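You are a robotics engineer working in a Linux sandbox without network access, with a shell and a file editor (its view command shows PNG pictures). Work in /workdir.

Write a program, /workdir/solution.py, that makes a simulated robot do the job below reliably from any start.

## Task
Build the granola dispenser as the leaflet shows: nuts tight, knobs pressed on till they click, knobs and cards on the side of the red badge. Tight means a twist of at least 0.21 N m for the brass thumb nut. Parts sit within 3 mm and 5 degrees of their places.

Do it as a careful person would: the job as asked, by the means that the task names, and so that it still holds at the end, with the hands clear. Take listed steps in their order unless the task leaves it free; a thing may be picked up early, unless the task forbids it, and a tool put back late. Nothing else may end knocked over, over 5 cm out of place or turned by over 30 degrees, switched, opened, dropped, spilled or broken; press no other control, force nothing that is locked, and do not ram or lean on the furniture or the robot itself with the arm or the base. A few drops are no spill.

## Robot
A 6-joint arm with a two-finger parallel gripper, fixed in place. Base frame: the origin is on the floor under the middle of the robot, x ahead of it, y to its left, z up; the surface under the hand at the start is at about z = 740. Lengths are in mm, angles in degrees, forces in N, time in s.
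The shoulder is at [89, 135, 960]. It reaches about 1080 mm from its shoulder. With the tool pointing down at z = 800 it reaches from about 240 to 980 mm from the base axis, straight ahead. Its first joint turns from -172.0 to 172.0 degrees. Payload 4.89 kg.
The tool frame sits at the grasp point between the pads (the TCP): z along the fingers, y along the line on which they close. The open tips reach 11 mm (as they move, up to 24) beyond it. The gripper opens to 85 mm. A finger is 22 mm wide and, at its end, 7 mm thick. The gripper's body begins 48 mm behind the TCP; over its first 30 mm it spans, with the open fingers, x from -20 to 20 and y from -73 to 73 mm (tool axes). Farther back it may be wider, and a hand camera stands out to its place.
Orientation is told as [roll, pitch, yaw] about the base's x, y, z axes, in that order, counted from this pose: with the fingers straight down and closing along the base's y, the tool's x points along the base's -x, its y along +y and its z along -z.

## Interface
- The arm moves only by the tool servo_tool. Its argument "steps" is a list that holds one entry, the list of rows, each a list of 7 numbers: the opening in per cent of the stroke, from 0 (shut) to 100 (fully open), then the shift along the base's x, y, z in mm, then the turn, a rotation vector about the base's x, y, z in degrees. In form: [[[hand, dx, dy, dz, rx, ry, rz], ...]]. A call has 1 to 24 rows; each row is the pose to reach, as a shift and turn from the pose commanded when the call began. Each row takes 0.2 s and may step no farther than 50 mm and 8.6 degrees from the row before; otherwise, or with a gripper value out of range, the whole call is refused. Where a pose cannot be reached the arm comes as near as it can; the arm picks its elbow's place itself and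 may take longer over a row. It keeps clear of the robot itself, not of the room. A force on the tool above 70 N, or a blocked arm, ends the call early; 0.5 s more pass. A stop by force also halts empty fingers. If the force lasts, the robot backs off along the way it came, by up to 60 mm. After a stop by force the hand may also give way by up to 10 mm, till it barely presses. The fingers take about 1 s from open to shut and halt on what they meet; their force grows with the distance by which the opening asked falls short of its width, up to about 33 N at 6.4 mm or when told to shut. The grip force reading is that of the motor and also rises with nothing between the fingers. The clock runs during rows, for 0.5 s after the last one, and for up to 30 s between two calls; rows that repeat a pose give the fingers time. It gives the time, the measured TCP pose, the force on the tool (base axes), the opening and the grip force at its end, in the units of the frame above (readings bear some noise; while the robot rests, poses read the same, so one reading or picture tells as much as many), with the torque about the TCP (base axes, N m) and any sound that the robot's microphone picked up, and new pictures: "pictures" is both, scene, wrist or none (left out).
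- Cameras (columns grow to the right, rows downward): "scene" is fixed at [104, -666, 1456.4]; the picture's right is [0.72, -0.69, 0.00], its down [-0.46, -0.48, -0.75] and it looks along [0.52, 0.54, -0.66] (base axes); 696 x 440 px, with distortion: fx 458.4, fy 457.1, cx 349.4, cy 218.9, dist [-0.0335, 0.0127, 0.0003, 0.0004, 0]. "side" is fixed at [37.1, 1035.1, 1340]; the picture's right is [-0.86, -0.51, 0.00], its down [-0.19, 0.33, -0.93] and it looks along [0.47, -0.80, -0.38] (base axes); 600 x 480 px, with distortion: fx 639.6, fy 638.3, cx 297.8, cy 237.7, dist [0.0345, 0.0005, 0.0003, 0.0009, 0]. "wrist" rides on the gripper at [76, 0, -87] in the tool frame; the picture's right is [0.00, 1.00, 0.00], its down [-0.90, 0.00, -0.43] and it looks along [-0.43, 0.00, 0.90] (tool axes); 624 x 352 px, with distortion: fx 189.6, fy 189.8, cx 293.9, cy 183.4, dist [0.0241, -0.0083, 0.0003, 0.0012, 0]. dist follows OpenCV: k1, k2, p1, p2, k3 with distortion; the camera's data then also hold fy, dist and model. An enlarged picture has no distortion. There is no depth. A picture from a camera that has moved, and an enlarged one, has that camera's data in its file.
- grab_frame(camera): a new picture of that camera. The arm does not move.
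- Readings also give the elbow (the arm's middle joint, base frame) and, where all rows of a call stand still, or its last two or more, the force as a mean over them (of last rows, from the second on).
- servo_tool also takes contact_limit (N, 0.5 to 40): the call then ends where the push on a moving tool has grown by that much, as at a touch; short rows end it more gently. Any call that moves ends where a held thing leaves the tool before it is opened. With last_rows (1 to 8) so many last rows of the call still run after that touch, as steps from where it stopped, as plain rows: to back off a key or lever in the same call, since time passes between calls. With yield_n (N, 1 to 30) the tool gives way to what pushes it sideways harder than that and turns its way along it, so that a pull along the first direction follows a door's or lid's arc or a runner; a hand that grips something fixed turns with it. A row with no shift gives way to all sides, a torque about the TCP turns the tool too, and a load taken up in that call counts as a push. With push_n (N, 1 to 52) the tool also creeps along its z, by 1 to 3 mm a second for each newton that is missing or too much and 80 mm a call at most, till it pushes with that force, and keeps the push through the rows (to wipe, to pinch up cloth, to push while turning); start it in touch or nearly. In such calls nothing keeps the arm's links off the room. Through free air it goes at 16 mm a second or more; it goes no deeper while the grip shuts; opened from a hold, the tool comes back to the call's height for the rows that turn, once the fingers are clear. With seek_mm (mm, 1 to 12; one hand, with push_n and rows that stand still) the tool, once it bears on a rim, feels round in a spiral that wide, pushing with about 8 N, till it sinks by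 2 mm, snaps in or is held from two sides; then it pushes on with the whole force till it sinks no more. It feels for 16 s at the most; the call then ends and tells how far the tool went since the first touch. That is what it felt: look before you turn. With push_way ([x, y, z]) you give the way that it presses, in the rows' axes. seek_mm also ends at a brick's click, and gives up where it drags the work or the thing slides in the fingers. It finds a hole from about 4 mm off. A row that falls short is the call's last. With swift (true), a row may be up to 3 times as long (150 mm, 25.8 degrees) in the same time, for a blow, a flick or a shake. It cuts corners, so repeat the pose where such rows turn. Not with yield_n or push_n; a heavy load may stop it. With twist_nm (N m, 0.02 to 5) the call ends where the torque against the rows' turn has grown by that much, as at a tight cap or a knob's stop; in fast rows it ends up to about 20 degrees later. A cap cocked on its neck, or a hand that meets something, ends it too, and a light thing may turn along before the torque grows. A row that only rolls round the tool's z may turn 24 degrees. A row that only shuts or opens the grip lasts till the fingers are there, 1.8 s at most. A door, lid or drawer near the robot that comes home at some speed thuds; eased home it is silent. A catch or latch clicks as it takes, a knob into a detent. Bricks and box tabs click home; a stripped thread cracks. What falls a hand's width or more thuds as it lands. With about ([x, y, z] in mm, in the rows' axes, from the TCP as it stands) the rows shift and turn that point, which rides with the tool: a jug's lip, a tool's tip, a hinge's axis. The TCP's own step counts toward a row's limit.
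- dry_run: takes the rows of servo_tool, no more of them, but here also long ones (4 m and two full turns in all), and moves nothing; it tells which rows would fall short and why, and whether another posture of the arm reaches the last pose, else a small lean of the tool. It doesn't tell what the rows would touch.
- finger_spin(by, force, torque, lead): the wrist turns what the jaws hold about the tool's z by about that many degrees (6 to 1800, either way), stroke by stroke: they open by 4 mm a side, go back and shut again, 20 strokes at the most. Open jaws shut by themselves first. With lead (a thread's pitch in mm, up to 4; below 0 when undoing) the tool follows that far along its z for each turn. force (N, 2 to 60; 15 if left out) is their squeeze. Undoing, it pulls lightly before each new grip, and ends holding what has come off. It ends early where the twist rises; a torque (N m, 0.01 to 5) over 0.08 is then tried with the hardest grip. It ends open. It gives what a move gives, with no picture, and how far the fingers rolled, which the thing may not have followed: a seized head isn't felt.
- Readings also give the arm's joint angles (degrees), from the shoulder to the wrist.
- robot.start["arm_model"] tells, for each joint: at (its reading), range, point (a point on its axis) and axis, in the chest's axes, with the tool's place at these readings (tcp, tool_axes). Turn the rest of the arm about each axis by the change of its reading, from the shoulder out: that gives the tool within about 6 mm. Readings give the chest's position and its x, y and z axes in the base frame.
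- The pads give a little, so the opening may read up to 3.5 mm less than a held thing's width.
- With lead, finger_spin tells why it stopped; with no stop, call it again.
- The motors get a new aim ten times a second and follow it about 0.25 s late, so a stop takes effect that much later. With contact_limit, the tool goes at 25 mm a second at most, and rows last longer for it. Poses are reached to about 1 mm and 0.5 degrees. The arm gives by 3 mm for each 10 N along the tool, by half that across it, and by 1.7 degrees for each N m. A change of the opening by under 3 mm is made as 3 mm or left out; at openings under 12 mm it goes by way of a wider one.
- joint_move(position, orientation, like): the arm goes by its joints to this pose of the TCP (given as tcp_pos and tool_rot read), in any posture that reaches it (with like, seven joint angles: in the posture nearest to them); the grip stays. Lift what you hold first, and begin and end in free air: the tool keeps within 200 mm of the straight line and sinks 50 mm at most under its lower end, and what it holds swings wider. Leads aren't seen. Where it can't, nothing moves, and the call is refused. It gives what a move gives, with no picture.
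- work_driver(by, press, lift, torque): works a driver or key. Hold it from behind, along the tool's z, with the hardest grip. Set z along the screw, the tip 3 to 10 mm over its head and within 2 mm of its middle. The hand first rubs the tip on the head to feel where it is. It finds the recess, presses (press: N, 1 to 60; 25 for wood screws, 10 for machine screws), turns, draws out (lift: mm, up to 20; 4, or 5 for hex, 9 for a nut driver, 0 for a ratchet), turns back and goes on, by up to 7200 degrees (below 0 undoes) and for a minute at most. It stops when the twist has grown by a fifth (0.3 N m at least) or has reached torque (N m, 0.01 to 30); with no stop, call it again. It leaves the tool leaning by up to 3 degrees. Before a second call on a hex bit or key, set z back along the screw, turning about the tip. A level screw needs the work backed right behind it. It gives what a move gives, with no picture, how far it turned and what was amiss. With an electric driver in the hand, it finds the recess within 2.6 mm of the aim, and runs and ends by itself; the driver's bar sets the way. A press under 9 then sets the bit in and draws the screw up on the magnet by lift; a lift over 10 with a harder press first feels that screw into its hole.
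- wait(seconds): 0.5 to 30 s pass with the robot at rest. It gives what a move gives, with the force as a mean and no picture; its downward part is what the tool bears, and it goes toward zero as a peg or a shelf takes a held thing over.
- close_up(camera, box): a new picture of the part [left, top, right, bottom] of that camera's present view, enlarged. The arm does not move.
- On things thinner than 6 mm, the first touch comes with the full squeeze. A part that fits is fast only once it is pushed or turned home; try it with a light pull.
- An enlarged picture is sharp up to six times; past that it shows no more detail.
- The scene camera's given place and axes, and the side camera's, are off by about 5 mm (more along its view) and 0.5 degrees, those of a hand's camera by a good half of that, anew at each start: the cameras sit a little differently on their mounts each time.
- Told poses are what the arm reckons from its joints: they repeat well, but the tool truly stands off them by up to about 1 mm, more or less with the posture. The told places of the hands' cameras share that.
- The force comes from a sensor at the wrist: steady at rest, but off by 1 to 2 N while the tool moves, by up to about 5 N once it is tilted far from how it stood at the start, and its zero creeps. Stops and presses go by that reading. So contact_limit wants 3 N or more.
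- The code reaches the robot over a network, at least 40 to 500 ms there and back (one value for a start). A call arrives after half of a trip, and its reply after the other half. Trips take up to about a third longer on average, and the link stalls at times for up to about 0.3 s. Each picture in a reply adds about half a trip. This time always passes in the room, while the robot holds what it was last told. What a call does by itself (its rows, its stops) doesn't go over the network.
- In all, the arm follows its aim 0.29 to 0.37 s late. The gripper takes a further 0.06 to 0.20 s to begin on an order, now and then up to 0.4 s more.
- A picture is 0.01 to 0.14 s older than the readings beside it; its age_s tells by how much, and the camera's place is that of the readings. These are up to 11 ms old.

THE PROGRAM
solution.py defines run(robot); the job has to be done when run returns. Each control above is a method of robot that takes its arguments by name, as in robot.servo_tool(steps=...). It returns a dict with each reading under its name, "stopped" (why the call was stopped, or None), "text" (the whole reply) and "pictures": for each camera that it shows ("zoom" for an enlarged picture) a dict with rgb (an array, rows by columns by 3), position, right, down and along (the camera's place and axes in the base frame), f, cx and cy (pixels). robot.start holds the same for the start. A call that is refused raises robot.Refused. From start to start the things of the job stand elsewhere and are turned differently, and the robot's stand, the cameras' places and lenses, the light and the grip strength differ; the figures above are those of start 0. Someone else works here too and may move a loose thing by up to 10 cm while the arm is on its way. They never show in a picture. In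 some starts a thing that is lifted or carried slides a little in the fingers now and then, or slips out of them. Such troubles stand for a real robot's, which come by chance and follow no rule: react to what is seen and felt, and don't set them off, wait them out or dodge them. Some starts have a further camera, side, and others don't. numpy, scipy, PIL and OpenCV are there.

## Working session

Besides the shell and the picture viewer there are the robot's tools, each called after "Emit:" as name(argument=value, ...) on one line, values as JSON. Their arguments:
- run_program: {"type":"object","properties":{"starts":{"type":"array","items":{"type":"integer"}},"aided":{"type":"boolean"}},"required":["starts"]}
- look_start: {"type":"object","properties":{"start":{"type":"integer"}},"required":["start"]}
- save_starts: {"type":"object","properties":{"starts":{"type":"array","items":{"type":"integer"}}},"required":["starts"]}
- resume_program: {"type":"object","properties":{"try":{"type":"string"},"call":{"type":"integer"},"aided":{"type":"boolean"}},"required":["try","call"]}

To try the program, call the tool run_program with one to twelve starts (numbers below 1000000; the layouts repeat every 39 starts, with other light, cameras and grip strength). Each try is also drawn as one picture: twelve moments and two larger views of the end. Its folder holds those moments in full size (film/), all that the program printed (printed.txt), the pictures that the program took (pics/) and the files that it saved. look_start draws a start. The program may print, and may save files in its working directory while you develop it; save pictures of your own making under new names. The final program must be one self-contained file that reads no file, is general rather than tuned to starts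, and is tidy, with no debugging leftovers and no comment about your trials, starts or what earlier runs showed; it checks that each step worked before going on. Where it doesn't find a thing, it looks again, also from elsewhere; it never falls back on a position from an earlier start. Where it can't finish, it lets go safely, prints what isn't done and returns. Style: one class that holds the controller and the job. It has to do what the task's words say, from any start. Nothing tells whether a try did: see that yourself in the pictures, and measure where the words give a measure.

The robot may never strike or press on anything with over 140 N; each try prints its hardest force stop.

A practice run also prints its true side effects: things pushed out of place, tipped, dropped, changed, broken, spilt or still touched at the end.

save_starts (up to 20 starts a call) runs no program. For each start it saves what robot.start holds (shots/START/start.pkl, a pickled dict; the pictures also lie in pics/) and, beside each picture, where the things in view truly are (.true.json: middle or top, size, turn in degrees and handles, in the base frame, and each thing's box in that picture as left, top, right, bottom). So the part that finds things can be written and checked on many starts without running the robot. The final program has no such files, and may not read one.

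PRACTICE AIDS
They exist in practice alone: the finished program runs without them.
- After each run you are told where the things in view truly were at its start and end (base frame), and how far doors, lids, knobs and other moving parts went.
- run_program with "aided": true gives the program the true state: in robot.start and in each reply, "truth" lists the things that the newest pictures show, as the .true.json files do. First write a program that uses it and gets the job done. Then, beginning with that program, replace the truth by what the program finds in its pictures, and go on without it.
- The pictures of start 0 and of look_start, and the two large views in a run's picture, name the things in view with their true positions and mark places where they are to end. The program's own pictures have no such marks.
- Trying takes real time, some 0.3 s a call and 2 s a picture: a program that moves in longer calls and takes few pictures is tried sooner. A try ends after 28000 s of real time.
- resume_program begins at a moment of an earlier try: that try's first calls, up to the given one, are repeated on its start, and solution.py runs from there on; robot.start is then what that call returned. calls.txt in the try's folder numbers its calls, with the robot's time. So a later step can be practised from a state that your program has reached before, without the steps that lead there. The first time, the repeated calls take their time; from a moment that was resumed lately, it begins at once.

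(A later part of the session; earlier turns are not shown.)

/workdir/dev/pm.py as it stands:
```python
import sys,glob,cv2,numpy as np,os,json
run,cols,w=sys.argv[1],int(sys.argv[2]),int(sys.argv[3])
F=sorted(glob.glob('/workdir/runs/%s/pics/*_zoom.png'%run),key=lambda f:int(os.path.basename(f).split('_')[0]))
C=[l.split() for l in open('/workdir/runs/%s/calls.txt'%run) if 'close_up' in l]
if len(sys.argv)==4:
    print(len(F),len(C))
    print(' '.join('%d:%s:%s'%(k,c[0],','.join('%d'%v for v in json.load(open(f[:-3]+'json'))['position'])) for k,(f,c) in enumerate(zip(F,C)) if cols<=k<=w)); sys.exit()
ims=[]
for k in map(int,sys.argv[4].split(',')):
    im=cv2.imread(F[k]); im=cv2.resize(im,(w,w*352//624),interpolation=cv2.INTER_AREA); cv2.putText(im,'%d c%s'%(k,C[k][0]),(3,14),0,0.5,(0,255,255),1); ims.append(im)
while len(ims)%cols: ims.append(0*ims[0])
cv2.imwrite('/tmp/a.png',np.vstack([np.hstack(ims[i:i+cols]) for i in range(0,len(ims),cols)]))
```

Emit:
run_program(starts=[297,298,299,300,301,302,303,304,305,306,307,308])

```text
start 297: the program ran to its end; ended at 1586 s after 631 calls; force stops 0; side effects: none; picture: runs/071_start297/film.png
truly, at the start (base frame, mm): crumb catcher middle [520.0, -84.0, 748.0], turned -94.0 degrees; wooden bridge middle [622.0, -44.0, 745.0], turned -87.0 degrees; dispenser chute middle [538.0, 212.0, 758.0], turned -46.0 degrees; wheel housing middle [663.0, 226.0, 770.0], turned -16.0 degrees; hopper seal middle [632.0, 331.0, 747.0], turned -66.0 degrees; clear hopper middle [832.0, 166.0, 792.0], turned -87.0 degrees; hopper lid middle [823.0, 320.0, 754.0], turned -22.0 degrees; paddle wheel middle [550.0, 128.0, 759.0], turned -94.0 degrees; orange granola card middle [571.0, -391.0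, 771.0], turned -103.0 degrees; dispenser chute middle [629.0, -303.0, 758.0], turned 101.0 degrees; wheel housing middle [871.0, -174.0, 770.0], turned -56.0 degrees; hopper seal middle [588.0, -513.0, 747.0], turned -40.0 degrees; clear hopper middle [815.0, -277.0, 792.0], turned -92.0 degrees; hopper lid middle [978.0, -395.0, 754.0], turned -88.0 degrees; paddle wheel middle [524.0, -251.0, 759.0], turned -101.0 degrees; teal muesli card middle [614.0, -401.0, 771.0], turned -103.0 degrees
truly, at the end (base frame, mm): crumb catcher middle [745.0, -50.0, 759.0], turned -90.0 degrees; wooden bridge middle [745.0, -50.0, 843.0], turned -90.0 degrees; dispenser chute middle [745.0, 2.0, 844.0], turned -180.0 degrees; wheel housing middle [745.0, 1.0, 885.0], turned -90.0 degrees; hopper seal middle [745.0, 1.0, 917.0], turned -90.0 degrees; clear hopper middle [741.0, 1.0, 964.0], turned -90.0 degrees; hopper lid middle [745.0, 2.0, 1023.0], turned -90.0 degrees; paddle wheel middle [735.0, 2.0, 888.0], turned -90.0 degrees; orange granola card middle [696.0, 1.0, 1014.0], turned -89.0 degrees; dispenser chute middle [745.0, -103.0, 844.0], turned 90.0 degrees; wheel housing middle [745.0, -103.0, 885.0], turned -90.0 degrees; hopper seal middle [745.0, -103.0, 917.0], turned 0.0 degrees; clear hopper middle [741.0, -103.0, 964.0], turned -90.0 degrees; hopper lid middle [745.0, -103.0, 1023.0], turned -90.0 degrees; paddle wheel middle [736.0, -104.0, 888.0], turned -90.0 degrees; teal muesli card middle [697.0, -103.0, 1014.0], turned -90.0 degrees
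The dispenser is built.

start 298: the program ran to its end; ended at 1829 s after 725 calls; force stops 0; side effects: none; picture: runs/071_start298/film.png
truly, at the start (base frame, mm): crumb catcher middle [514.0, -95.0, 748.0], turned -94.0 degrees; wooden bridge middle [625.0, -32.0, 745.0], turned -92.0 degrees; dispenser chute middle [651.0, 152.0, 758.0], turned -85.0 degrees; wheel housing middle [676.0, 237.0, 770.0], turned -107.0 degrees; hopper seal middle [624.0, 367.0, 747.0], turned -62.0 degrees; clear hopper middle [815.0, 192.0, 792.0], turned -73.0 degrees; hopper lid middle [797.0, 335.0, 754.0], turned -113.0 degrees; paddle wheel middle [529.0, 154.0, 759.0], turned -79.0 degrees; orange granola card middle [491.0, -402.0, 771.0], turned -99.0 degrees; dispenser chute middle [754.0, -235.0, 758.0], turned 89.0 degrees; wheel housing middle [632.0, -327.0, 770.0], turned 130.0 degrees; hopper seal middle [551.0, -558.0, 747.0], turned 36.0 degrees; clear hopper middle [885.0, -207.0, 792.0], turned -114.0 degrees; hopper lid middle [794.0, -374.0, 754.0], turned 55.0 degrees; paddle wheel middle [614.0, -209.0, 759.0], turned -79.0 degrees; teal muesli card middle [534.0, -409.0, 771.0], turned -99.0 degrees
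truly, at the end (base frame, mm): crumb catcher middle [744.0, -51.0, 759.0], turned -89.0 degrees; wooden bridge middle [745.0, -50.0, 843.0], turned -90.0 degrees; dispenser chute middle [745.0, 1.0, 844.0], turned -90.0 degrees; wheel housing middle [745.0, 1.0, 885.0], turned -90.0 degrees; hopper seal middle [745.0, 2.0, 917.0], turned -90.0 degrees; clear hopper middle [741.0, 2.0, 964.0], turned -90.0 degrees; hopper lid middle [745.0, 1.0, 1023.0], turned -180.0 degrees; paddle wheel middle [735.0, 1.0, 888.0], turned -89.0 degrees; orange granola card middle [697.0, 1.0, 1014.0], turned -89.0 degrees; dispenser chute middle [744.0, -102.0, 844.0], turned 90.0 degrees; wheel housing middle [744.0, -102.0, 885.0], turned 89.0 degrees; hopper seal middle [744.0, -103.0, 917.0], turned 89.0 degrees; clear hopper middle [741.0, -102.0, 964.0], turned -91.0 degrees; hopper lid middle [745.0, -103.0, 1023.0], turned 89.0 degrees; paddle wheel middle [735.0, -103.0, 888.0], turned -90.0 degrees; teal muesli card middle [696.0, -102.0, 1014.0], turned -90.0 degrees
While fitting the nut: the nut could not be picked up.
While fitting the housing: the housing slipped out of the fingers.
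The dispenser is built.

start 299: the program ran to its end; ended at 1738 s after 688 calls; force stops 0; side effects: none; picture: runs/071_start299/film.png
truly, at the start (base frame, mm): crumb catcher middle [579.0, -122.0, 748.0], turned -91.0 degrees; wooden bridge middle [677.0, -159.0, 745.0], turned -87.0 degrees; dispenser chute middle [691.0, 124.0, 758.0], turned 178.0 degrees; wheel housing middle [604.0, 133.0, 770.0], turned -38.0 degrees; hopper seal middle [733.0, 270.0, 747.0], turned 7.0 degrees; clear hopper middle [879.0, 77.0, 792.0], turned 143.0 degrees; hopper lid middle [860.0, 226.0, 754.0], turned -31.0 degrees; paddle wheel middle [686.0, 50.0, 759.0], turned -99.0 degrees; orange granola card middle [541.0, -535.0, 771.0], turned -105.0 degrees; dispenser chute middle [788.0, -375.0, 758.0], turned 111.0 degrees; wheel housing middle [992.0, -524.0, 770.0], turned -72.0 degrees; hopper seal middle [710.0, -471.0, 747.0], turned -12.0 degrees; clear hopper middle [1015.0, -400.0, 792.0], turned -127.0 degrees; hopper lid middle [857.0, -491.0, 754.0], turned 112.0 degrees; paddle wheel middle [591.0, -340.0, 759.0], turned -87.0 degrees; teal muesli card middle [584.0, -546.0, 771.0], turned -105.0 degrees
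truly, at the end (base frame, mm): crumb catcher middle [795.0, -150.0, 759.0], turned -90.0 degrees; wooden bridge middle [795.0, -151.0, 843.0], turned -90.0 degrees; dispenser chute middle [796.0, -99.0, 844.0], turned 90.0 degrees; wheel housing middle [796.0, -99.0, 885.0], turned -90.0 degrees; hopper seal middle [795.0, -98.0, 917.0], turned 0.0 degrees; clear hopper middle [791.0, -98.0, 964.0], turned -90.0 degrees; hopper lid middle [795.0, -98.0, 1023.0], turned -90.0 degrees; paddle wheel middle [785.0, -99.0, 888.0], turned -90.0 degrees; orange granola card middle [747.0, -98.0, 1014.0], turned -90.0 degrees; dispenser chute middle [795.0, -203.0, 844.0], turned 89.0 degrees; wheel housing middle [795.0, -203.0, 885.0], turned -90.0 degrees; hopper seal middle [794.0, -202.0, 917.0], turned 90.0 degrees; clear hopper middle [791.0, -203.0, 964.0], turned -90.0 degrees; hopper lid middle [794.0, -203.0, 1023.0], turned 90.0 degrees; paddle wheel middle [784.0, -202.0, 888.0], turned -90.0 degrees; teal muesli card middle [747.0, -203.0, 1014.0], turned -90.0 degrees
While fitting the bridge: the bridge could not be picked up.
While fitting the housing: the housing slipped out of the fingers.
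The dispenser is built.

start 300: the program ran to its end; ended at 1649 s after 673 calls; force stops 0; side effects: none; picture: runs/071_start300/film.png
truly, at the start (base frame, mm): crumb catcher middle [630.0, -7.0, 748.0], turned -92.0 degrees; wooden bridge middle [723.0, 3.0, 745.0], turned -88.0 degrees; dispenser chute middle [660.0, 367.0, 758.0], turned 176.0 degrees; wheel housing middle [780.0, 218.0, 770.0], turned 41.0 degrees; hopper seal middle [772.0, 404.0, 747.0], turned -139.0 degrees; clear hopper middle [934.0, 218.0, 792.0], turned -105.0 degrees; hopper lid middle [903.0, 354.0, 754.0], turned -147.0 degrees; paddle wheel middle [631.0, 202.0, 759.0], turned -79.0 degrees; orange granola card middle [680.0, -296.0, 771.0], turned -77.0 degrees; dispenser chute middle [769.0, -183.0, 758.0], turned -85.0 degrees; wheel housing middle [656.0, -428.0, 770.0], turned 157.0 degrees; hopper seal middle [1079.0, -228.0, 747.0], turned -48.0 degrees; clear hopper middle [922.0, -213.0, 792.0], turned 165.0 degrees; hopper lid middle [811.0, -371.0, 754.0], turned -88.0 degrees; paddle wheel middle [628.0, -189.0, 759.0], turned -94.0 degrees; teal muesli card middle [723.0, -287.0, 771.0], turned -77.0 degrees
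truly, at the end (base frame, mm): crumb catcher middle [845.0, 0.0, 759.0], turned -90.0 degrees; wooden bridge middle [845.0, 0.0, 843.0], turned -90.0 degrees; dispenser chute middle [846.0, 52.0, 844.0], turned 90.0 degrees; wheel housing middle [845.0, 52.0, 885.0], turned 90.0 degrees; hopper seal middle [845.0, 52.0, 917.0], turned 179.0 degrees; clear hopper middle [840.0, -52.0, 964.0], turned -91.0 degrees; hopper lid middle [845.0, 52.0, 1023.0], turned 179.0 degrees; paddle wheel middle [836.0, 53.0, 888.0], turned -90.0 degrees; orange granola card middle [797.0, 53.0, 1014.0], turned -91.0 degrees; dispenser chute middle [844.0, -52.0, 844.0], turned 180.0 degrees; wheel housing middle [844.0, -51.0, 885.0], turned 90.0 degrees; hopper seal middle [844.0, -52.0, 917.0], turned -90.0 degrees; clear hopper middle [841.0, 52.0, 964.0], turned -91.0 degrees; hopper lid middle [844.0, -53.0, 1023.0], turned -91.0 degrees; paddle wheel middle [834.0, -51.0, 888.0], turned -90.0 degrees; teal muesli card middle [796.0, -52.0, 1014.0], turned -91.0 degrees
The dispenser is built.

start 301: the program ran to its end; ended at 1867 s after 667 calls; force stops 0; side effects: none; picture: runs/071_start301/film.png
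truly, at the start (base frame, mm): crumb catcher middle [511.0, -106.0, 748.0], turned -95.0 degrees; wooden bridge middle [629.0, -98.0, 745.0], turned -90.0 degrees; dispenser chute middle [654.0, 114.0, 758.0], turned 180.0 degrees; wheel housing middle [750.0, 345.0, 770.0], turned 114.0 degrees; hopper seal middle [643.0, 228.0, 747.0], turned 131.0 degrees; clear hopper middle [771.0, 116.0, 792.0], turned -95.0 degrees; hopper lid middle [778.0, 236.0, 754.0], turned -94.0 degrees; paddle wheel middle [531.0, 94.0, 759.0], turned -109.0 degrees; orange granola card middle [510.0, -498.0, 771.0], turned -84.0 degrees; dispenser chute middle [763.0, -300.0, 758.0], turned -5.0 degrees; wheel housing middle [636.0, -416.0, 770.0], turned 4.0 degrees; hopper seal middle [764.0, -423.0, 747.0], turned -172.0 degrees; clear hopper middle [896.0, -301.0, 792.0], turned 68.0 degrees; hopper lid middle [745.0, -600.0, 754.0], turned 66.0 degrees; paddle wheel middle [610.0, -317.0, 759.0], turned -88.0 degrees; teal muesli card middle [553.0, -494.0, 771.0], turned -84.0 degrees
truly, at the end (base frame, mm): crumb catcher middle [745.0, -100.0, 759.0], turned -90.0 degrees; wooden bridge middle [745.0, -100.0, 843.0], turned -90.0 degrees; dispenser chute middle [746.0, -48.0, 844.0], turned 91.0 degrees; wheel housing middle [745.0, -48.0, 885.0], turned 91.0 degrees; hopper seal middle [745.0, -48.0, 917.0], turned 91.0 degrees; clear hopper middle [741.0, -48.0, 964.0], turned -89.0 degrees; hopper lid middle [745.0, -48.0, 1023.0], turned -89.0 degrees; paddle wheel middle [735.0, -48.0, 888.0], turned -90.0 degrees; orange granola card middle [697.0, -49.0, 1014.0], turned -89.0 degrees; dispenser chute middle [746.0, -152.0, 844.0], turned 0.0 degrees; wheel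 housing middle [746.0, -152.0, 885.0], turned 91.0 degrees; hopper seal middle [745.0, -152.0, 917.0], turned -180.0 degrees; clear hopper middle [741.0, -152.0, 964.0], turned -90.0 degrees; hopper lid middle [745.0, -152.0, 1023.0], turned 90.0 degrees; paddle wheel middle [736.0, -153.0, 888.0], turned -90.0 degrees; teal muesli card middle [698.0, -151.0, 1014.0], turned -89.0 degrees
While fitting the seal: the seal slipped in the fingers.
The dispenser is built.

start 302: the program ran to its end; ended at 1527 s after 610 calls; force stops 0; side effects: none; picture: runs/071_start302/film.png
truly, at the start (base frame, mm): crumb catcher middle [508.0, -77.0, 748.0], turned -93.0 degrees; wooden bridge middle [631.0, -114.0, 745.0], turned -91.0 degrees; dispenser chute middle [676.0, 109.0, 758.0], turned -76.0 degrees; wheel housing middle [655.0, 231.0, 770.0], turned -114.0 degrees; hopper seal middle [749.0, 319.0, 747.0], turned 9.0 degrees; clear hopper middle [799.0, 112.0, 792.0], turned -88.0 degrees; hopper lid middle [804.0, 223.0, 754.0], turned -93.0 degrees; paddle wheel middle [528.0, 78.0, 759.0], turned -91.0 degrees; orange granola card middle [495.0, -391.0, 771.0], turned -104.0 degrees; dispenser chute middle [662.0, -339.0, 758.0], turned -74.0 degrees; wheel housing middle [597.0, -547.0, 770.0], turned 160.0 degrees; hopper seal middle [663.0, -448.0, 747.0], turned -152.0 degrees; clear hopper middle [948.0, -234.0, 792.0], turned 164.0 degrees; hopper lid middle [804.0, -465.0, 754.0], turned 51.0 degrees; paddle wheel middle [519.0, -254.0, 759.0], turned -111.0 degrees; teal muesli card middle [538.0, -402.0, 771.0], turned -104.0 degrees
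truly, at the end (base frame, mm): crumb catcher middle [745.0, -100.0, 759.0], turned -90.0 degrees; wooden bridge middle [745.0, -100.0, 843.0], turned -90.0 degrees; dispenser chute middle [746.0, -48.0, 844.0], turned 180.0 degrees; wheel housing middle [746.0, -48.0, 885.0], turned -90.0 degrees; hopper seal middle [745.0, -48.0, 917.0], turned 0.0 degrees; clear hopper middle [741.0, -48.0, 964.0], turned -90.0 degrees; hopper lid middle [745.0, -48.0, 1023.0], turned -90.0 degrees; paddle wheel middle [736.0, -49.0, 888.0], turned -90.0 degrees; orange granola card middle [697.0, -48.0, 1014.0], turned -90.0 degrees; dispenser chute middle [746.0, -152.0, 844.0], turned -90.0 degrees; wheel housing middle [746.0, -152.0, 885.0], turned 90.0 degrees; hopper seal middle [745.0, -153.0, 917.0], turned -90.0 degrees; clear hopper middle [741.0, -153.0, 964.0], turned -91.0 degrees; hopper lid middle [745.0, -153.0, 1023.0], turned 89.0 degrees; paddle wheel middle [736.0, -152.0, 888.0], turned -90.0 degrees; teal muesli card middle [697.0, -152.0, 1014.0], turned -91.0 degrees
The dispenser is built.

start 303: the program ran to its end; ended at 1637 s after 620 calls; force stops 0; side effects: none; picture: runs/071_start303/film.png
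truly, at the start (base frame, mm): crumb catcher middle [619.0, 10.0, 748.0], turned -92.0 degrees; wooden bridge middle [716.0, -22.0, 745.0], turned -90.0 degrees; dispenser chute middle [674.0, 414.0, 758.0], turned 70.0 degrees; wheel housing middle [764.0, 227.0, 770.0], turned 2.0 degrees; hopper seal middle [792.0, 380.0, 747.0], turned 17.0 degrees; clear hopper middle [897.0, 206.0, 792.0], turned -77.0 degrees; hopper lid middle [928.0, 351.0, 754.0], turned -56.0 degrees; paddle wheel middle [615.0, 189.0, 759.0], turned -98.0 degrees; orange granola card middle [652.0, -322.0, 771.0], turned -123.0 degrees; dispenser chute middle [761.0, -209.0, 758.0], turned -81.0 degrees; wheel housing middle [1049.0, -118.0, 770.0], turned -162.0 degrees; hopper seal middle [803.0, -482.0, 747.0], turned -3.0 degrees; clear hopper middle [867.0, -215.0, 792.0], turned -99.0 degrees; hopper lid middle [1072.0, -261.0, 754.0], turned 23.0 degrees; paddle wheel middle [662.0, -216.0, 759.0], turned -56.0 degrees; teal muesli card middle [689.0, -346.0, 771.0], turned -123.0 degrees
truly, at the end (base frame, mm): crumb catcher middle [845.0, -1.0, 759.0], turned -90.0 degrees; wooden bridge middle [844.0, 0.0, 843.0], turned -90.0 degrees; dispenser chute middle [845.0, 52.0, 844.0], turned 0.0 degrees; wheel housing middle [846.0, 52.0, 885.0], turned -90.0 degrees; hopper seal middle [845.0, 51.0, 917.0], turned 0.0 degrees; clear hopper middle [841.0, 51.0, 964.0], turned -90.0 degrees; hopper lid middle [845.0, 52.0, 1023.0], turned -90.0 degrees; paddle wheel middle [834.0, 52.0, 888.0], turned -89.0 degrees; orange granola card middle [797.0, 51.0, 1014.0], turned -90.0 degrees; dispenser chute middle [845.0, -52.0, 844.0], turned -180.0 degrees; wheel housing middle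 [846.0, -52.0, 885.0], turned -90.0 degrees; hopper seal middle [845.0, -52.0, 917.0], turned 89.0 degrees; clear hopper middle [841.0, -52.0, 964.0], turned -91.0 degrees; hopper lid middle [845.0, -53.0, 1023.0], turned -1.0 degrees; paddle wheel middle [835.0, -52.0, 888.0], turned -90.0 degrees; teal muesli card middle [797.0, -52.0, 1014.0], turned -91.0 degrees
The dispenser is built.

start 304: the program ran to its end; ended at 1872 s after 713 calls; force stops 0; side effects: none; picture: runs/071_start304/film.png
truly, at the start (base frame, mm): crumb catcher middle [502.0, -31.0, 748.0], turned -97.0 degrees; wooden bridge middle [613.0, -15.0, 745.0], turned -82.0 degrees; dispenser chute middle [525.0, 304.0, 758.0], turned -99.0 degrees; wheel housing middle [660.0, 207.0, 770.0], turned -172.0 degrees; hopper seal middle [612.0, 431.0, 747.0], turned 74.0 degrees; clear hopper middle [793.0, 256.0, 792.0], turned -141.0 degrees; hopper lid middle [807.0, 407.0, 754.0], turned 89.0 degrees; paddle wheel middle [543.0, 176.0, 759.0], turned -59.0 degrees; orange granola card middle [513.0, -405.0, 771.0], turned -115.0 degrees; dispenser chute middle [962.0, -292.0, 758.0], turned -158.0 degrees; wheel housing middle [659.0, -303.0, 770.0], turned 156.0 degrees; hopper seal middle [849.0, -497.0, 747.0], turned -131.0 degrees; clear hopper middle [773.0, -210.0, 792.0], turned 167.0 degrees; hopper lid middle [773.0, -344.0, 754.0], turned -87.0 degrees; paddle wheel middle [628.0, -196.0, 759.0], turned -103.0 degrees; teal muesli card middle [553.0, -424.0, 771.0], turned -115.0 degrees
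truly, at the end (base frame, mm): crumb catcher middle [745.0, 0.0, 759.0], turned -90.0 degrees; wooden bridge middle [745.0, 0.0, 843.0], turned -90.0 degrees; dispenser chute middle [746.0, 52.0, 844.0], turned 180.0 degrees; wheel housing middle [746.0, 52.0, 885.0], turned 90.0 degrees; hopper seal middle [746.0, 52.0, 917.0], turned 0.0 degrees; clear hopper middle [742.0, 52.0, 964.0], turned -90.0 degrees; hopper lid middle [745.0, 52.0, 1023.0], turned 90.0 degrees; paddle wheel middle [735.0, 52.0, 888.0], turned -90.0 degrees; orange granola card middle [697.0, 52.0, 1014.0], turned -90.0 degrees; dispenser chute middle [746.0, -52.0, 844.0], turned 90.0 degrees; wheel housing middle [747.0, -52.0, 885.0], turned 90.0 degrees; hopper seal middle [746.0, -52.0, 917.0], turned -90.0 degrees; clear hopper middle [741.0, -52.0, 964.0], turned -90.0 degrees; hopper lid middle [745.0, -53.0, 1023.0], turned -90.0 degrees; paddle wheel middle [736.0, -52.0, 888.0], turned -90.0 degrees; teal muesli card middle [697.0, -52.0, 1014.0], turned -90.0 degrees
While fitting the hopper: the hopper could not be picked up.
While fitting the card: the card slipped out of the fingers.
The dispenser is built.

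start 305: the program ran to its end; ended at 1662 s after 654 calls; force stops 0; side effects: none; picture: runs/071_start305/film.png
truly, at the start (base frame, mm): crumb catcher middle [610.0, -195.0, 748.0], turned -93.0 degrees; wooden bridge middle [717.0, -149.0, 745.0], turned -91.0 degrees; dispenser chute middle [778.0, 30.0, 758.0], turned -87.0 degrees; wheel housing middle [723.0, 141.0, 770.0], turned -168.0 degrees; hopper seal middle [711.0, 288.0, 747.0], turned -13.0 degrees; clear hopper middle [891.0, 66.0, 792.0], turned -91.0 degrees; hopper lid middle [821.0, 261.0, 754.0], turned 4.0 degrees; paddle wheel middle [662.0, 59.0, 759.0], turned -105.0 degrees; orange granola card middle [640.0, -581.0, 771.0], turned -102.0 degrees; dispenser chute middle [701.0, -442.0, 758.0], turned 98.0 degrees; wheel housing middle [1011.0, -391.0, 770.0], turned -111.0 degrees; hopper seal middle [862.0, -673.0, 747.0], turned 153.0 degrees; clear hopper middle [868.0, -374.0, 792.0], turned -86.0 degrees; hopper lid middle [948.0, -523.0, 754.0], turned -83.0 degrees; paddle wheel middle [711.0, -328.0, 759.0], turned -102.0 degrees; teal muesli card middle [683.0, -590.0, 771.0], turned -102.0 degrees
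truly, at the end (base frame, mm): crumb catcher middle [846.0, -151.0, 759.0], turned -90.0 degrees; wooden bridge middle [845.0, -151.0, 843.0], turned -90.0 degrees; dispenser chute middle [846.0, -99.0, 844.0], turned 180.0 degrees; wheel housing middle [846.0, -98.0, 885.0], turned 90.0 degrees; hopper seal middle [846.0, -98.0, 917.0], turned 0.0 degrees; clear hopper middle [841.0, -98.0, 964.0], turned -90.0 degrees; hopper lid middle [845.0, -99.0, 1023.0], turned 0.0 degrees; paddle wheel middle [835.0, -98.0, 888.0], turned -91.0 degrees; orange granola card middle [797.0, -98.0, 1014.0], turned -90.0 degrees; dispenser chute middle [846.0, -203.0, 844.0], turned 90.0 degrees; wheel housing middle [846.0, -203.0, 885.0], turned 90.0 degrees; hopper seal middle [845.0, -203.0, 917.0], turned -180.0 degrees; clear hopper middle [841.0, -203.0, 964.0], turned -90.0 degrees; hopper lid middle [845.0, -203.0, 1023.0], turned -90.0 degrees; paddle wheel middle [834.0, -202.0, 888.0], turned -90.0 degrees; teal muesli card middle [798.0, -203.0, 1014.0], turned -90.0 degrees
The dispenser is built.

start 306: the program ran to its end; ended at 1520 s after 615 calls; force stops 0; side effects: none; picture: runs/071_start306/film.png
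truly, at the start (base frame, mm): crumb catcher middle [520.0, 12.0, 748.0], turned 93.0 degrees; wooden bridge middle [616.0, 19.0, 745.0], turned -87.0 degrees; dispenser chute middle [666.0, 237.0, 758.0], turned 23.0 degrees; wheel housing middle [511.0, 268.0, 770.0], turned -97.0 degrees; hopper seal middle [495.0, 419.0, 747.0], turned 95.0 degrees; clear hopper middle [790.0, 232.0, 792.0], turned -90.0 degrees; hopper lid middle [770.0, 391.0, 754.0], turned 25.0 degrees; paddle wheel middle [557.0, 195.0, 759.0], turned -93.0 degrees; orange granola card middle [523.0, -429.0, 771.0], turned -86.0 degrees; dispenser chute middle [647.0, -188.0, 758.0], turned -96.0 degrees; wheel housing middle [821.0, -364.0, 770.0], turned -114.0 degrees; hopper seal middle [713.0, -280.0, 747.0], turned -93.0 degrees; clear hopper middle [921.0, -179.0, 792.0], turned -15.0 degrees; hopper lid middle [665.0, -445.0, 754.0], turned 31.0 degrees; paddle wheel middle [537.0, -208.0, 759.0], turned -69.0 degrees; teal muesli card middle [567.0, -426.0, 771.0], turned -86.0 degrees
truly, at the end (base frame, mm): crumb catcher middle [745.0, 1.0, 759.0], turned 90.0 degrees; wooden bridge middle [745.0, 0.0, 843.0], turned -90.0 degrees; dispenser chute middle [744.0, 52.0, 844.0], turned -90.0 degrees; wheel housing middle [744.0, 52.0, 885.0], turned -91.0 degrees; hopper seal middle [744.0, 52.0, 917.0], turned 89.0 degrees; clear hopper middle [740.0, 52.0, 964.0], turned -91.0 degrees; hopper lid middle [744.0, 52.0, 1023.0], turned -1.0 degrees; paddle wheel middle [735.0, 53.0, 888.0], turned -91.0 degrees; orange granola card middle [696.0, 52.0, 1014.0], turned -91.0 degrees; dispenser chute middle [745.0, -52.0, 844.0], turned 180.0 degrees; wheel housing middle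 [745.0, -51.0, 885.0], turned -91.0 degrees; hopper seal middle [745.0, -52.0, 917.0], turned -1.0 degrees; clear hopper middle [741.0, -52.0, 964.0], turned -91.0 degrees; hopper lid middle [745.0, -52.0, 1023.0], turned 89.0 degrees; paddle wheel middle [735.0, -50.0, 888.0], turned -91.0 degrees; teal muesli card middle [697.0, -51.0, 1014.0], turned -91.0 degrees
The dispenser is built.

start 307: the program ran to its end; ended at 1659 s after 655 calls; force stops 0; side effects: none; picture: runs/071_start307/film.png
truly, at the start (base frame, mm): crumb catcher middle [508.0, -52.0, 748.0], turned -85.0 degrees; wooden bridge middle [608.0, -49.0, 745.0], turned -89.0 degrees; dispenser chute middle [902.0, -125.0, 758.0], turned 74.0 degrees; wheel housing middle [602.0, 389.0, 770.0], turned -88.0 degrees; hopper seal middle [670.0, 307.0, 747.0], turned -93.0 degrees; clear hopper middle [703.0, 169.0, 792.0], turned -89.0 degrees; hopper lid middle [782.0, 291.0, 754.0], turned -77.0 degrees; paddle wheel middle [574.0, 130.0, 759.0], turned -87.0 degrees; orange granola card middle [552.0, -382.0, 771.0], turned -87.0 degrees; dispenser chute middle [620.0, -492.0, 758.0], turned -19.0 degrees; wheel housing middle [749.0, -511.0, 770.0], turned 159.0 degrees; hopper seal middle [887.0, -263.0, 747.0], turned -81.0 degrees; clear hopper middle [744.0, -267.0, 792.0], turned 178.0 degrees; hopper lid middle [765.0, -406.0, 754.0], turned -84.0 degrees; paddle wheel middle [530.0, -243.0, 759.0], turned -61.0 degrees; teal muesli card middle [596.0, -380.0, 771.0], turned -87.0 degrees
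truly, at the end (base frame, mm): crumb catcher middle [745.0, -51.0, 759.0], turned -90.0 degrees; wooden bridge middle [745.0, -50.0, 843.0], turned -90.0 degrees; dispenser chute middle [745.0, 2.0, 844.0], turned 0.0 degrees; wheel housing middle [746.0, 2.0, 885.0], turned -89.0 degrees; hopper seal middle [745.0, 2.0, 917.0], turned -89.0 degrees; clear hopper middle [741.0, 2.0, 964.0], turned -89.0 degrees; hopper lid middle [745.0, 2.0, 1023.0], turned -90.0 degrees; paddle wheel middle [735.0, 2.0, 888.0], turned -89.0 degrees; orange granola card middle [696.0, 1.0, 1014.0], turned -89.0 degrees; dispenser chute middle [745.0, -102.0, 844.0], turned -90.0 degrees; wheel housing middle [745.0, -102.0, 885.0], turned 90.0 degrees; hopper seal middle [745.0, -103.0, 917.0], turned 0.0 degrees; clear hopper middle [741.0, -102.0, 964.0], turned -90.0 degrees; hopper lid middle [744.0, -102.0, 1023.0], turned -90.0 degrees; paddle wheel middle [734.0, -101.0, 888.0], turned 90.0 degrees; teal muesli card middle [696.0, -103.0, 1014.0], turned -90.0 degrees
While fitting the hopper: the hopper could not be picked up.
The dispenser is built.

start 308: the program ran to its end; ended at 1563 s after 613 calls; force stops 0; side effects: none; picture: runs/071_start308/film.png
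truly, at the start (base frame, mm): crumb catcher middle [604.0, -44.0, 748.0], turned 105.0 degrees; wooden bridge middle [718.0, -73.0, 745.0], turned -92.0 degrees; dispenser chute middle [735.0, 133.0, 758.0], turned -70.0 degrees; wheel housing middle [613.0, 384.0, 770.0], turned 86.0 degrees; hopper seal middle [748.0, 310.0, 747.0], turned -84.0 degrees; clear hopper middle [872.0, 164.0, 792.0], turned 139.0 degrees; hopper lid middle [887.0, 318.0, 754.0], turned -131.0 degrees; paddle wheel middle [618.0, 108.0, 759.0], turned -91.0 degrees; orange granola card middle [609.0, -429.0, 771.0], turned -98.0 degrees; dispenser chute middle [812.0, -284.0, 758.0], turned -86.0 degrees; wheel housing middle [921.0, -491.0, 770.0], turned 113.0 degrees; hopper seal middle [821.0, -369.0, 747.0], turned -13.0 degrees; clear hopper middle [939.0, -271.0, 792.0], turned -88.0 degrees; hopper lid middle [961.0, -385.0, 754.0], turned -90.0 degrees; paddle wheel middle [720.0, -287.0, 759.0], turned -89.0 degrees; teal muesli card middle [653.0, -435.0, 771.0], turned -98.0 degrees
truly, at the end (base frame, mm): crumb catcher middle [845.0, -51.0, 759.0], turned 90.0 degrees; wooden bridge middle [845.0, -50.0, 843.0], turned -90.0 degrees; dispenser chute middle [845.0, 3.0, 844.0], turned 180.0 degrees; wheel housing middle [845.0, 2.0, 885.0], turned 90.0 degrees; hopper seal middle [844.0, 2.0, 917.0], turned -89.0 degrees; clear hopper middle [841.0, 2.0, 964.0], turned -89.0 degrees; hopper lid middle [845.0, 2.0, 1023.0], turned -179.0 degrees; paddle wheel middle [834.0, 3.0, 888.0], turned -90.0 degrees; orange granola card middle [797.0, 2.0, 1014.0], turned -89.0 degrees; dispenser chute middle [845.0, -103.0, 844.0], turned 180.0 degrees; wheel housing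 middle [845.0, -102.0, 885.0], turned 89.0 degrees; hopper seal middle [845.0, -102.0, 917.0], turned -1.0 degrees; clear hopper middle [841.0, -102.0, 964.0], turned -90.0 degrees; hopper lid middle [845.0, -102.0, 1023.0], turned -91.0 degrees; paddle wheel middle [836.0, -103.0, 888.0], turned -90.0 degrees; teal muesli card middle [796.0, -101.0, 1014.0], turned -90.0 degrees
The dispenser is built.
```

View /workdir/runs/071_start307/film.png

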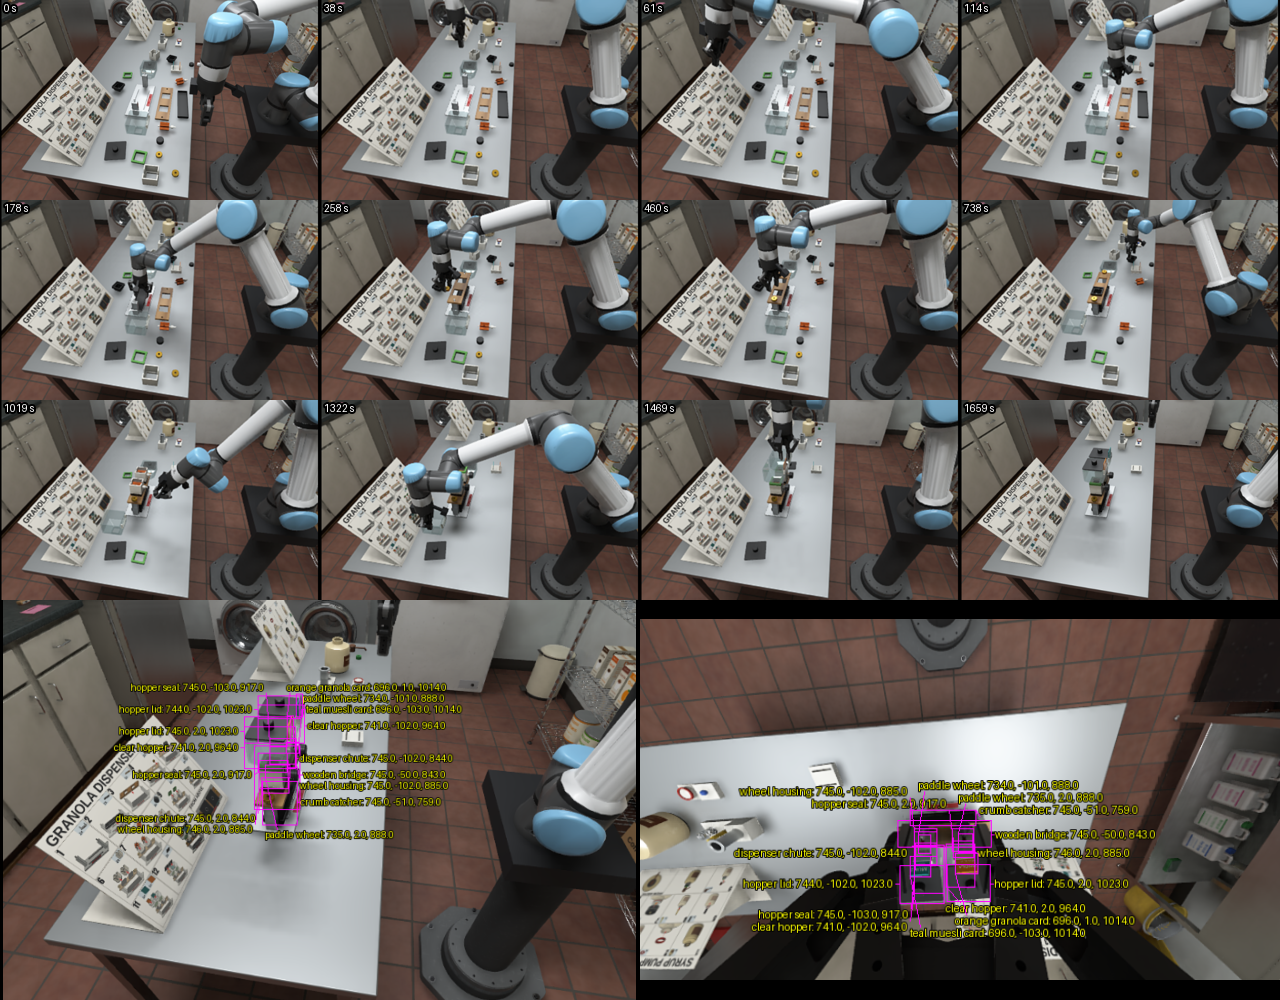

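```bash
cd /workdir/dev; ls ../runs/071_start307; python3 pm.py 071_start307 0 100000 | tr ' ' '\n' | sed -n 75,150p | tr '\n' ' '
```

```text
calls.txt
film
film.png
pics
printed.txt
solution.py
72:228:670,0,1010 73:235:669,0,1069 74:237:678,-484,971 75:240:678,-483,915 76:244:679,-484,888 77:248:745,-72,1040 78:251:745,-26,1014 79:258:745,-27,1074 80:260:746,2,1065 81:262:744,0,1065 82:264:745,2,1065 83:267:464,124,976 84:270:465,124,897 85:274:464,123,861 86:278:623,2,1069 87:281:623,2,1044 88:287:623,3,1060 89:289:746,-102,1065 90:291:745,-103,1065 91:293:745,-102,1065 92:296:433,-298,975 93:299:433,-298,897 94:303:433,-297,861 95:307:623,-102,1069 96:310:623,-102,1043 97:316:623,-102,1061 98:319:545,0,903 99:323:595,223,1005 100:326:596,224,908 101:330:595,225,882 102:335:520,0,905 103:338:546,0,905 104:347:744,65,997 105:349:744,-165,997 106:352:546,-104,903 107:356:473,-478,1005 108:359:473,-479,907 109:363:473,-479,882 110:368:519,-103,905 111:371:546,-103,905 112:380:744,64,997 113:382:745,-165,998 114:384:745,1,1065 115:386:744,1,1064 116:388:744,1,1065 117:390:595,310,971 118:393:594,310,869 119:397:594,310,853 120:401:670,0,1059 121:404:669,0,1033 122:414:746,76,1092 123:416:746,-102,1064 124:418:744,-103,1064 125:420:744,-102,1065 126:422:876,-189,971 127:425:875,-189,870 128:429:875,-188,854 129:433:670,-104,1059 130:436:669,-104,1033 131:446:746,-27,1092 132:449:631,210,990 133:451:568,78,1119 134:453:567,258,1119 135:455:708,258,1119 136:457:708,78,1119 137:459:794,73,1119 138:461:796,242,1120 139:463:820,277,1029 140:465:803,179,1047 141:467:804,146,1091 142:469:822,65,1084 143:471:745,64,997 144:473:744,-165,997 145:475:740,226,991 146:478:740,226,963 147:482:739,226,931 
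```

```bash
cd /workdir/dev; python3 pm.py 071_start307 4 360 96,97,106,111,113,124,130,131
```

```text
(no output)
```

View /tmp/a.png

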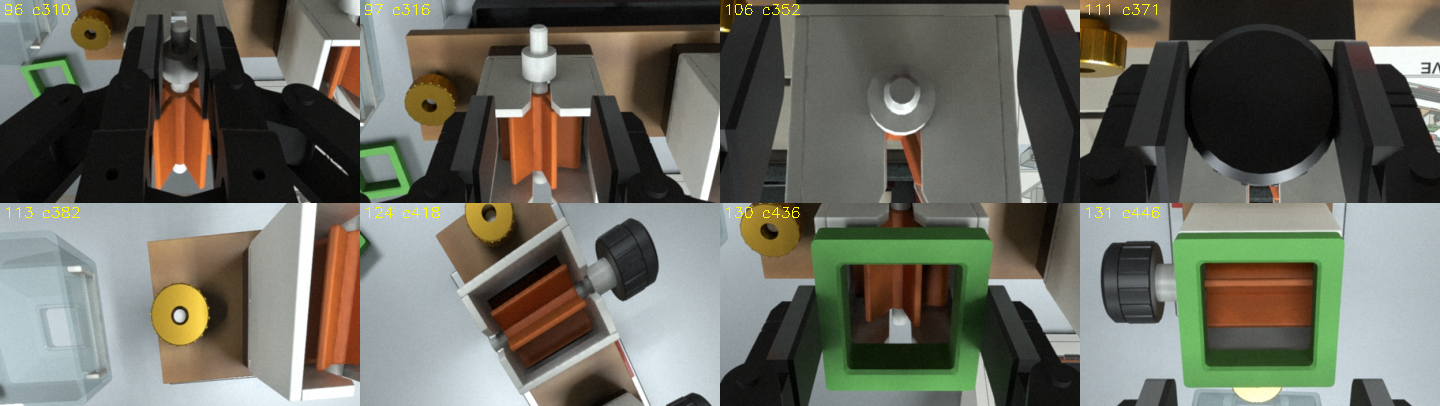

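```bash
cd /workdir; head -30 solution.py | cut -c1-150; grep -n -i -E "log\(|# dev|pickle|open\(|truth|checkpoint|debug|trial|imwrite" solution.py | head; grep -n "^class \|^import\|^from" solution.py; grep -n "print(" solution.py | cut -c1-140; grep -n "#" solution.py | grep -v "# -----" | sed 's/.*#/#/' | cut -c1-130
```

```text
"""Builds the granola dispenser from the kit on the table, in the leaflet's order.

The parts are found by fitting models of their edges to pictures from the hand's camera. Each one is measured again
before it is gripped, watched in the fingers, felt into its seat and checked there. What has been moved or has fallen
is looked for, stood up if need be, and fitted after all.
"""
import functools
import itertools
from types import SimpleNamespace as Record

import cv2
import numpy as np
from scipy.spatial.transform import Rotation

X, Y, Z = np.eye(3)


# ---------------------------------------------------------------- poses (4 x 4, mm and degrees)

def pose(x=0.0, y=0.0, z=0.0, yaw=0.0):
    T = turn(Z * yaw)
    T[:3, 3] = x, y, z
    return T


def turn(rotvec, about=(0.0, 0.0, 0.0)):
    T = np.eye(4)
    T[:3, :3] = Rotation.from_rotvec(np.radians(rotvec)).as_matrix()
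    T[:3, 3] = about - T[:3, :3] @ about
    return T
916:    return np.log(np.asarray(rgb, np.float32) + 8) @ np.array([[1 / 3, 1, 0], [1 / 3, -1, 1], [1 / 3, 0, -1]], np.float32)
7:import functools
8:import itertools
9:from types import SimpleNamespace as Record
11:import cv2
12:import numpy as np
13:from scipy.spatial.transform import Rotation
1161:class Trouble(Exception):
1165:class Impasse(Exception):
1169:class DispenserBuilder:
2007:                        print(f'While fitting the {name}: {trouble}.')
2025:                print(f'Stopped: {trouble}.')
2027:        print('Not done: ' + ', '.join(undone) + '.' if undone else 'The dispenser is built.')
# A part's frame has its origin in the middle of its foot, z up and -y toward the badge's side.
# a part that is tilted by more than this has fallen over
# Colours are bounds on brightness, red over green and green over blue, as logarithms against the table's.
# How many of each kind there are, and the colours that it shows at which of its points.
# The leaflet's steps: the part, its side as seen from the badge (-1 left, 1 right), what it goes on, and where on that.
# The hand's frame sits at the TCP with z against the fingers, y along their closing and the camera toward -x.
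# on its edge it can only have slid back into a slot
# the table's height until it has been measured
# the table is mapped so far from the robot
# all that is loose is lower than this
# the share of its edges that a thing has to show
# the same for the thing that the camera is calibrated on
# the same for a pale or clear thing
# the same for a fallen thing
# shut fingers with nothing between them read less than this
# Turns and the twists to stop at: all are above the 0.21 N m needed, the later ones within reach of a weak grip.
# less exact, and so only for a part that has been brought nearer already
# they look much the same when pushed lengthwise
# unless this hold works, another one is tried next
# a slanting view depends too much on the table's height
# their ends hardly show
# the pads fix these ways; a lid can turn on its round handle
```

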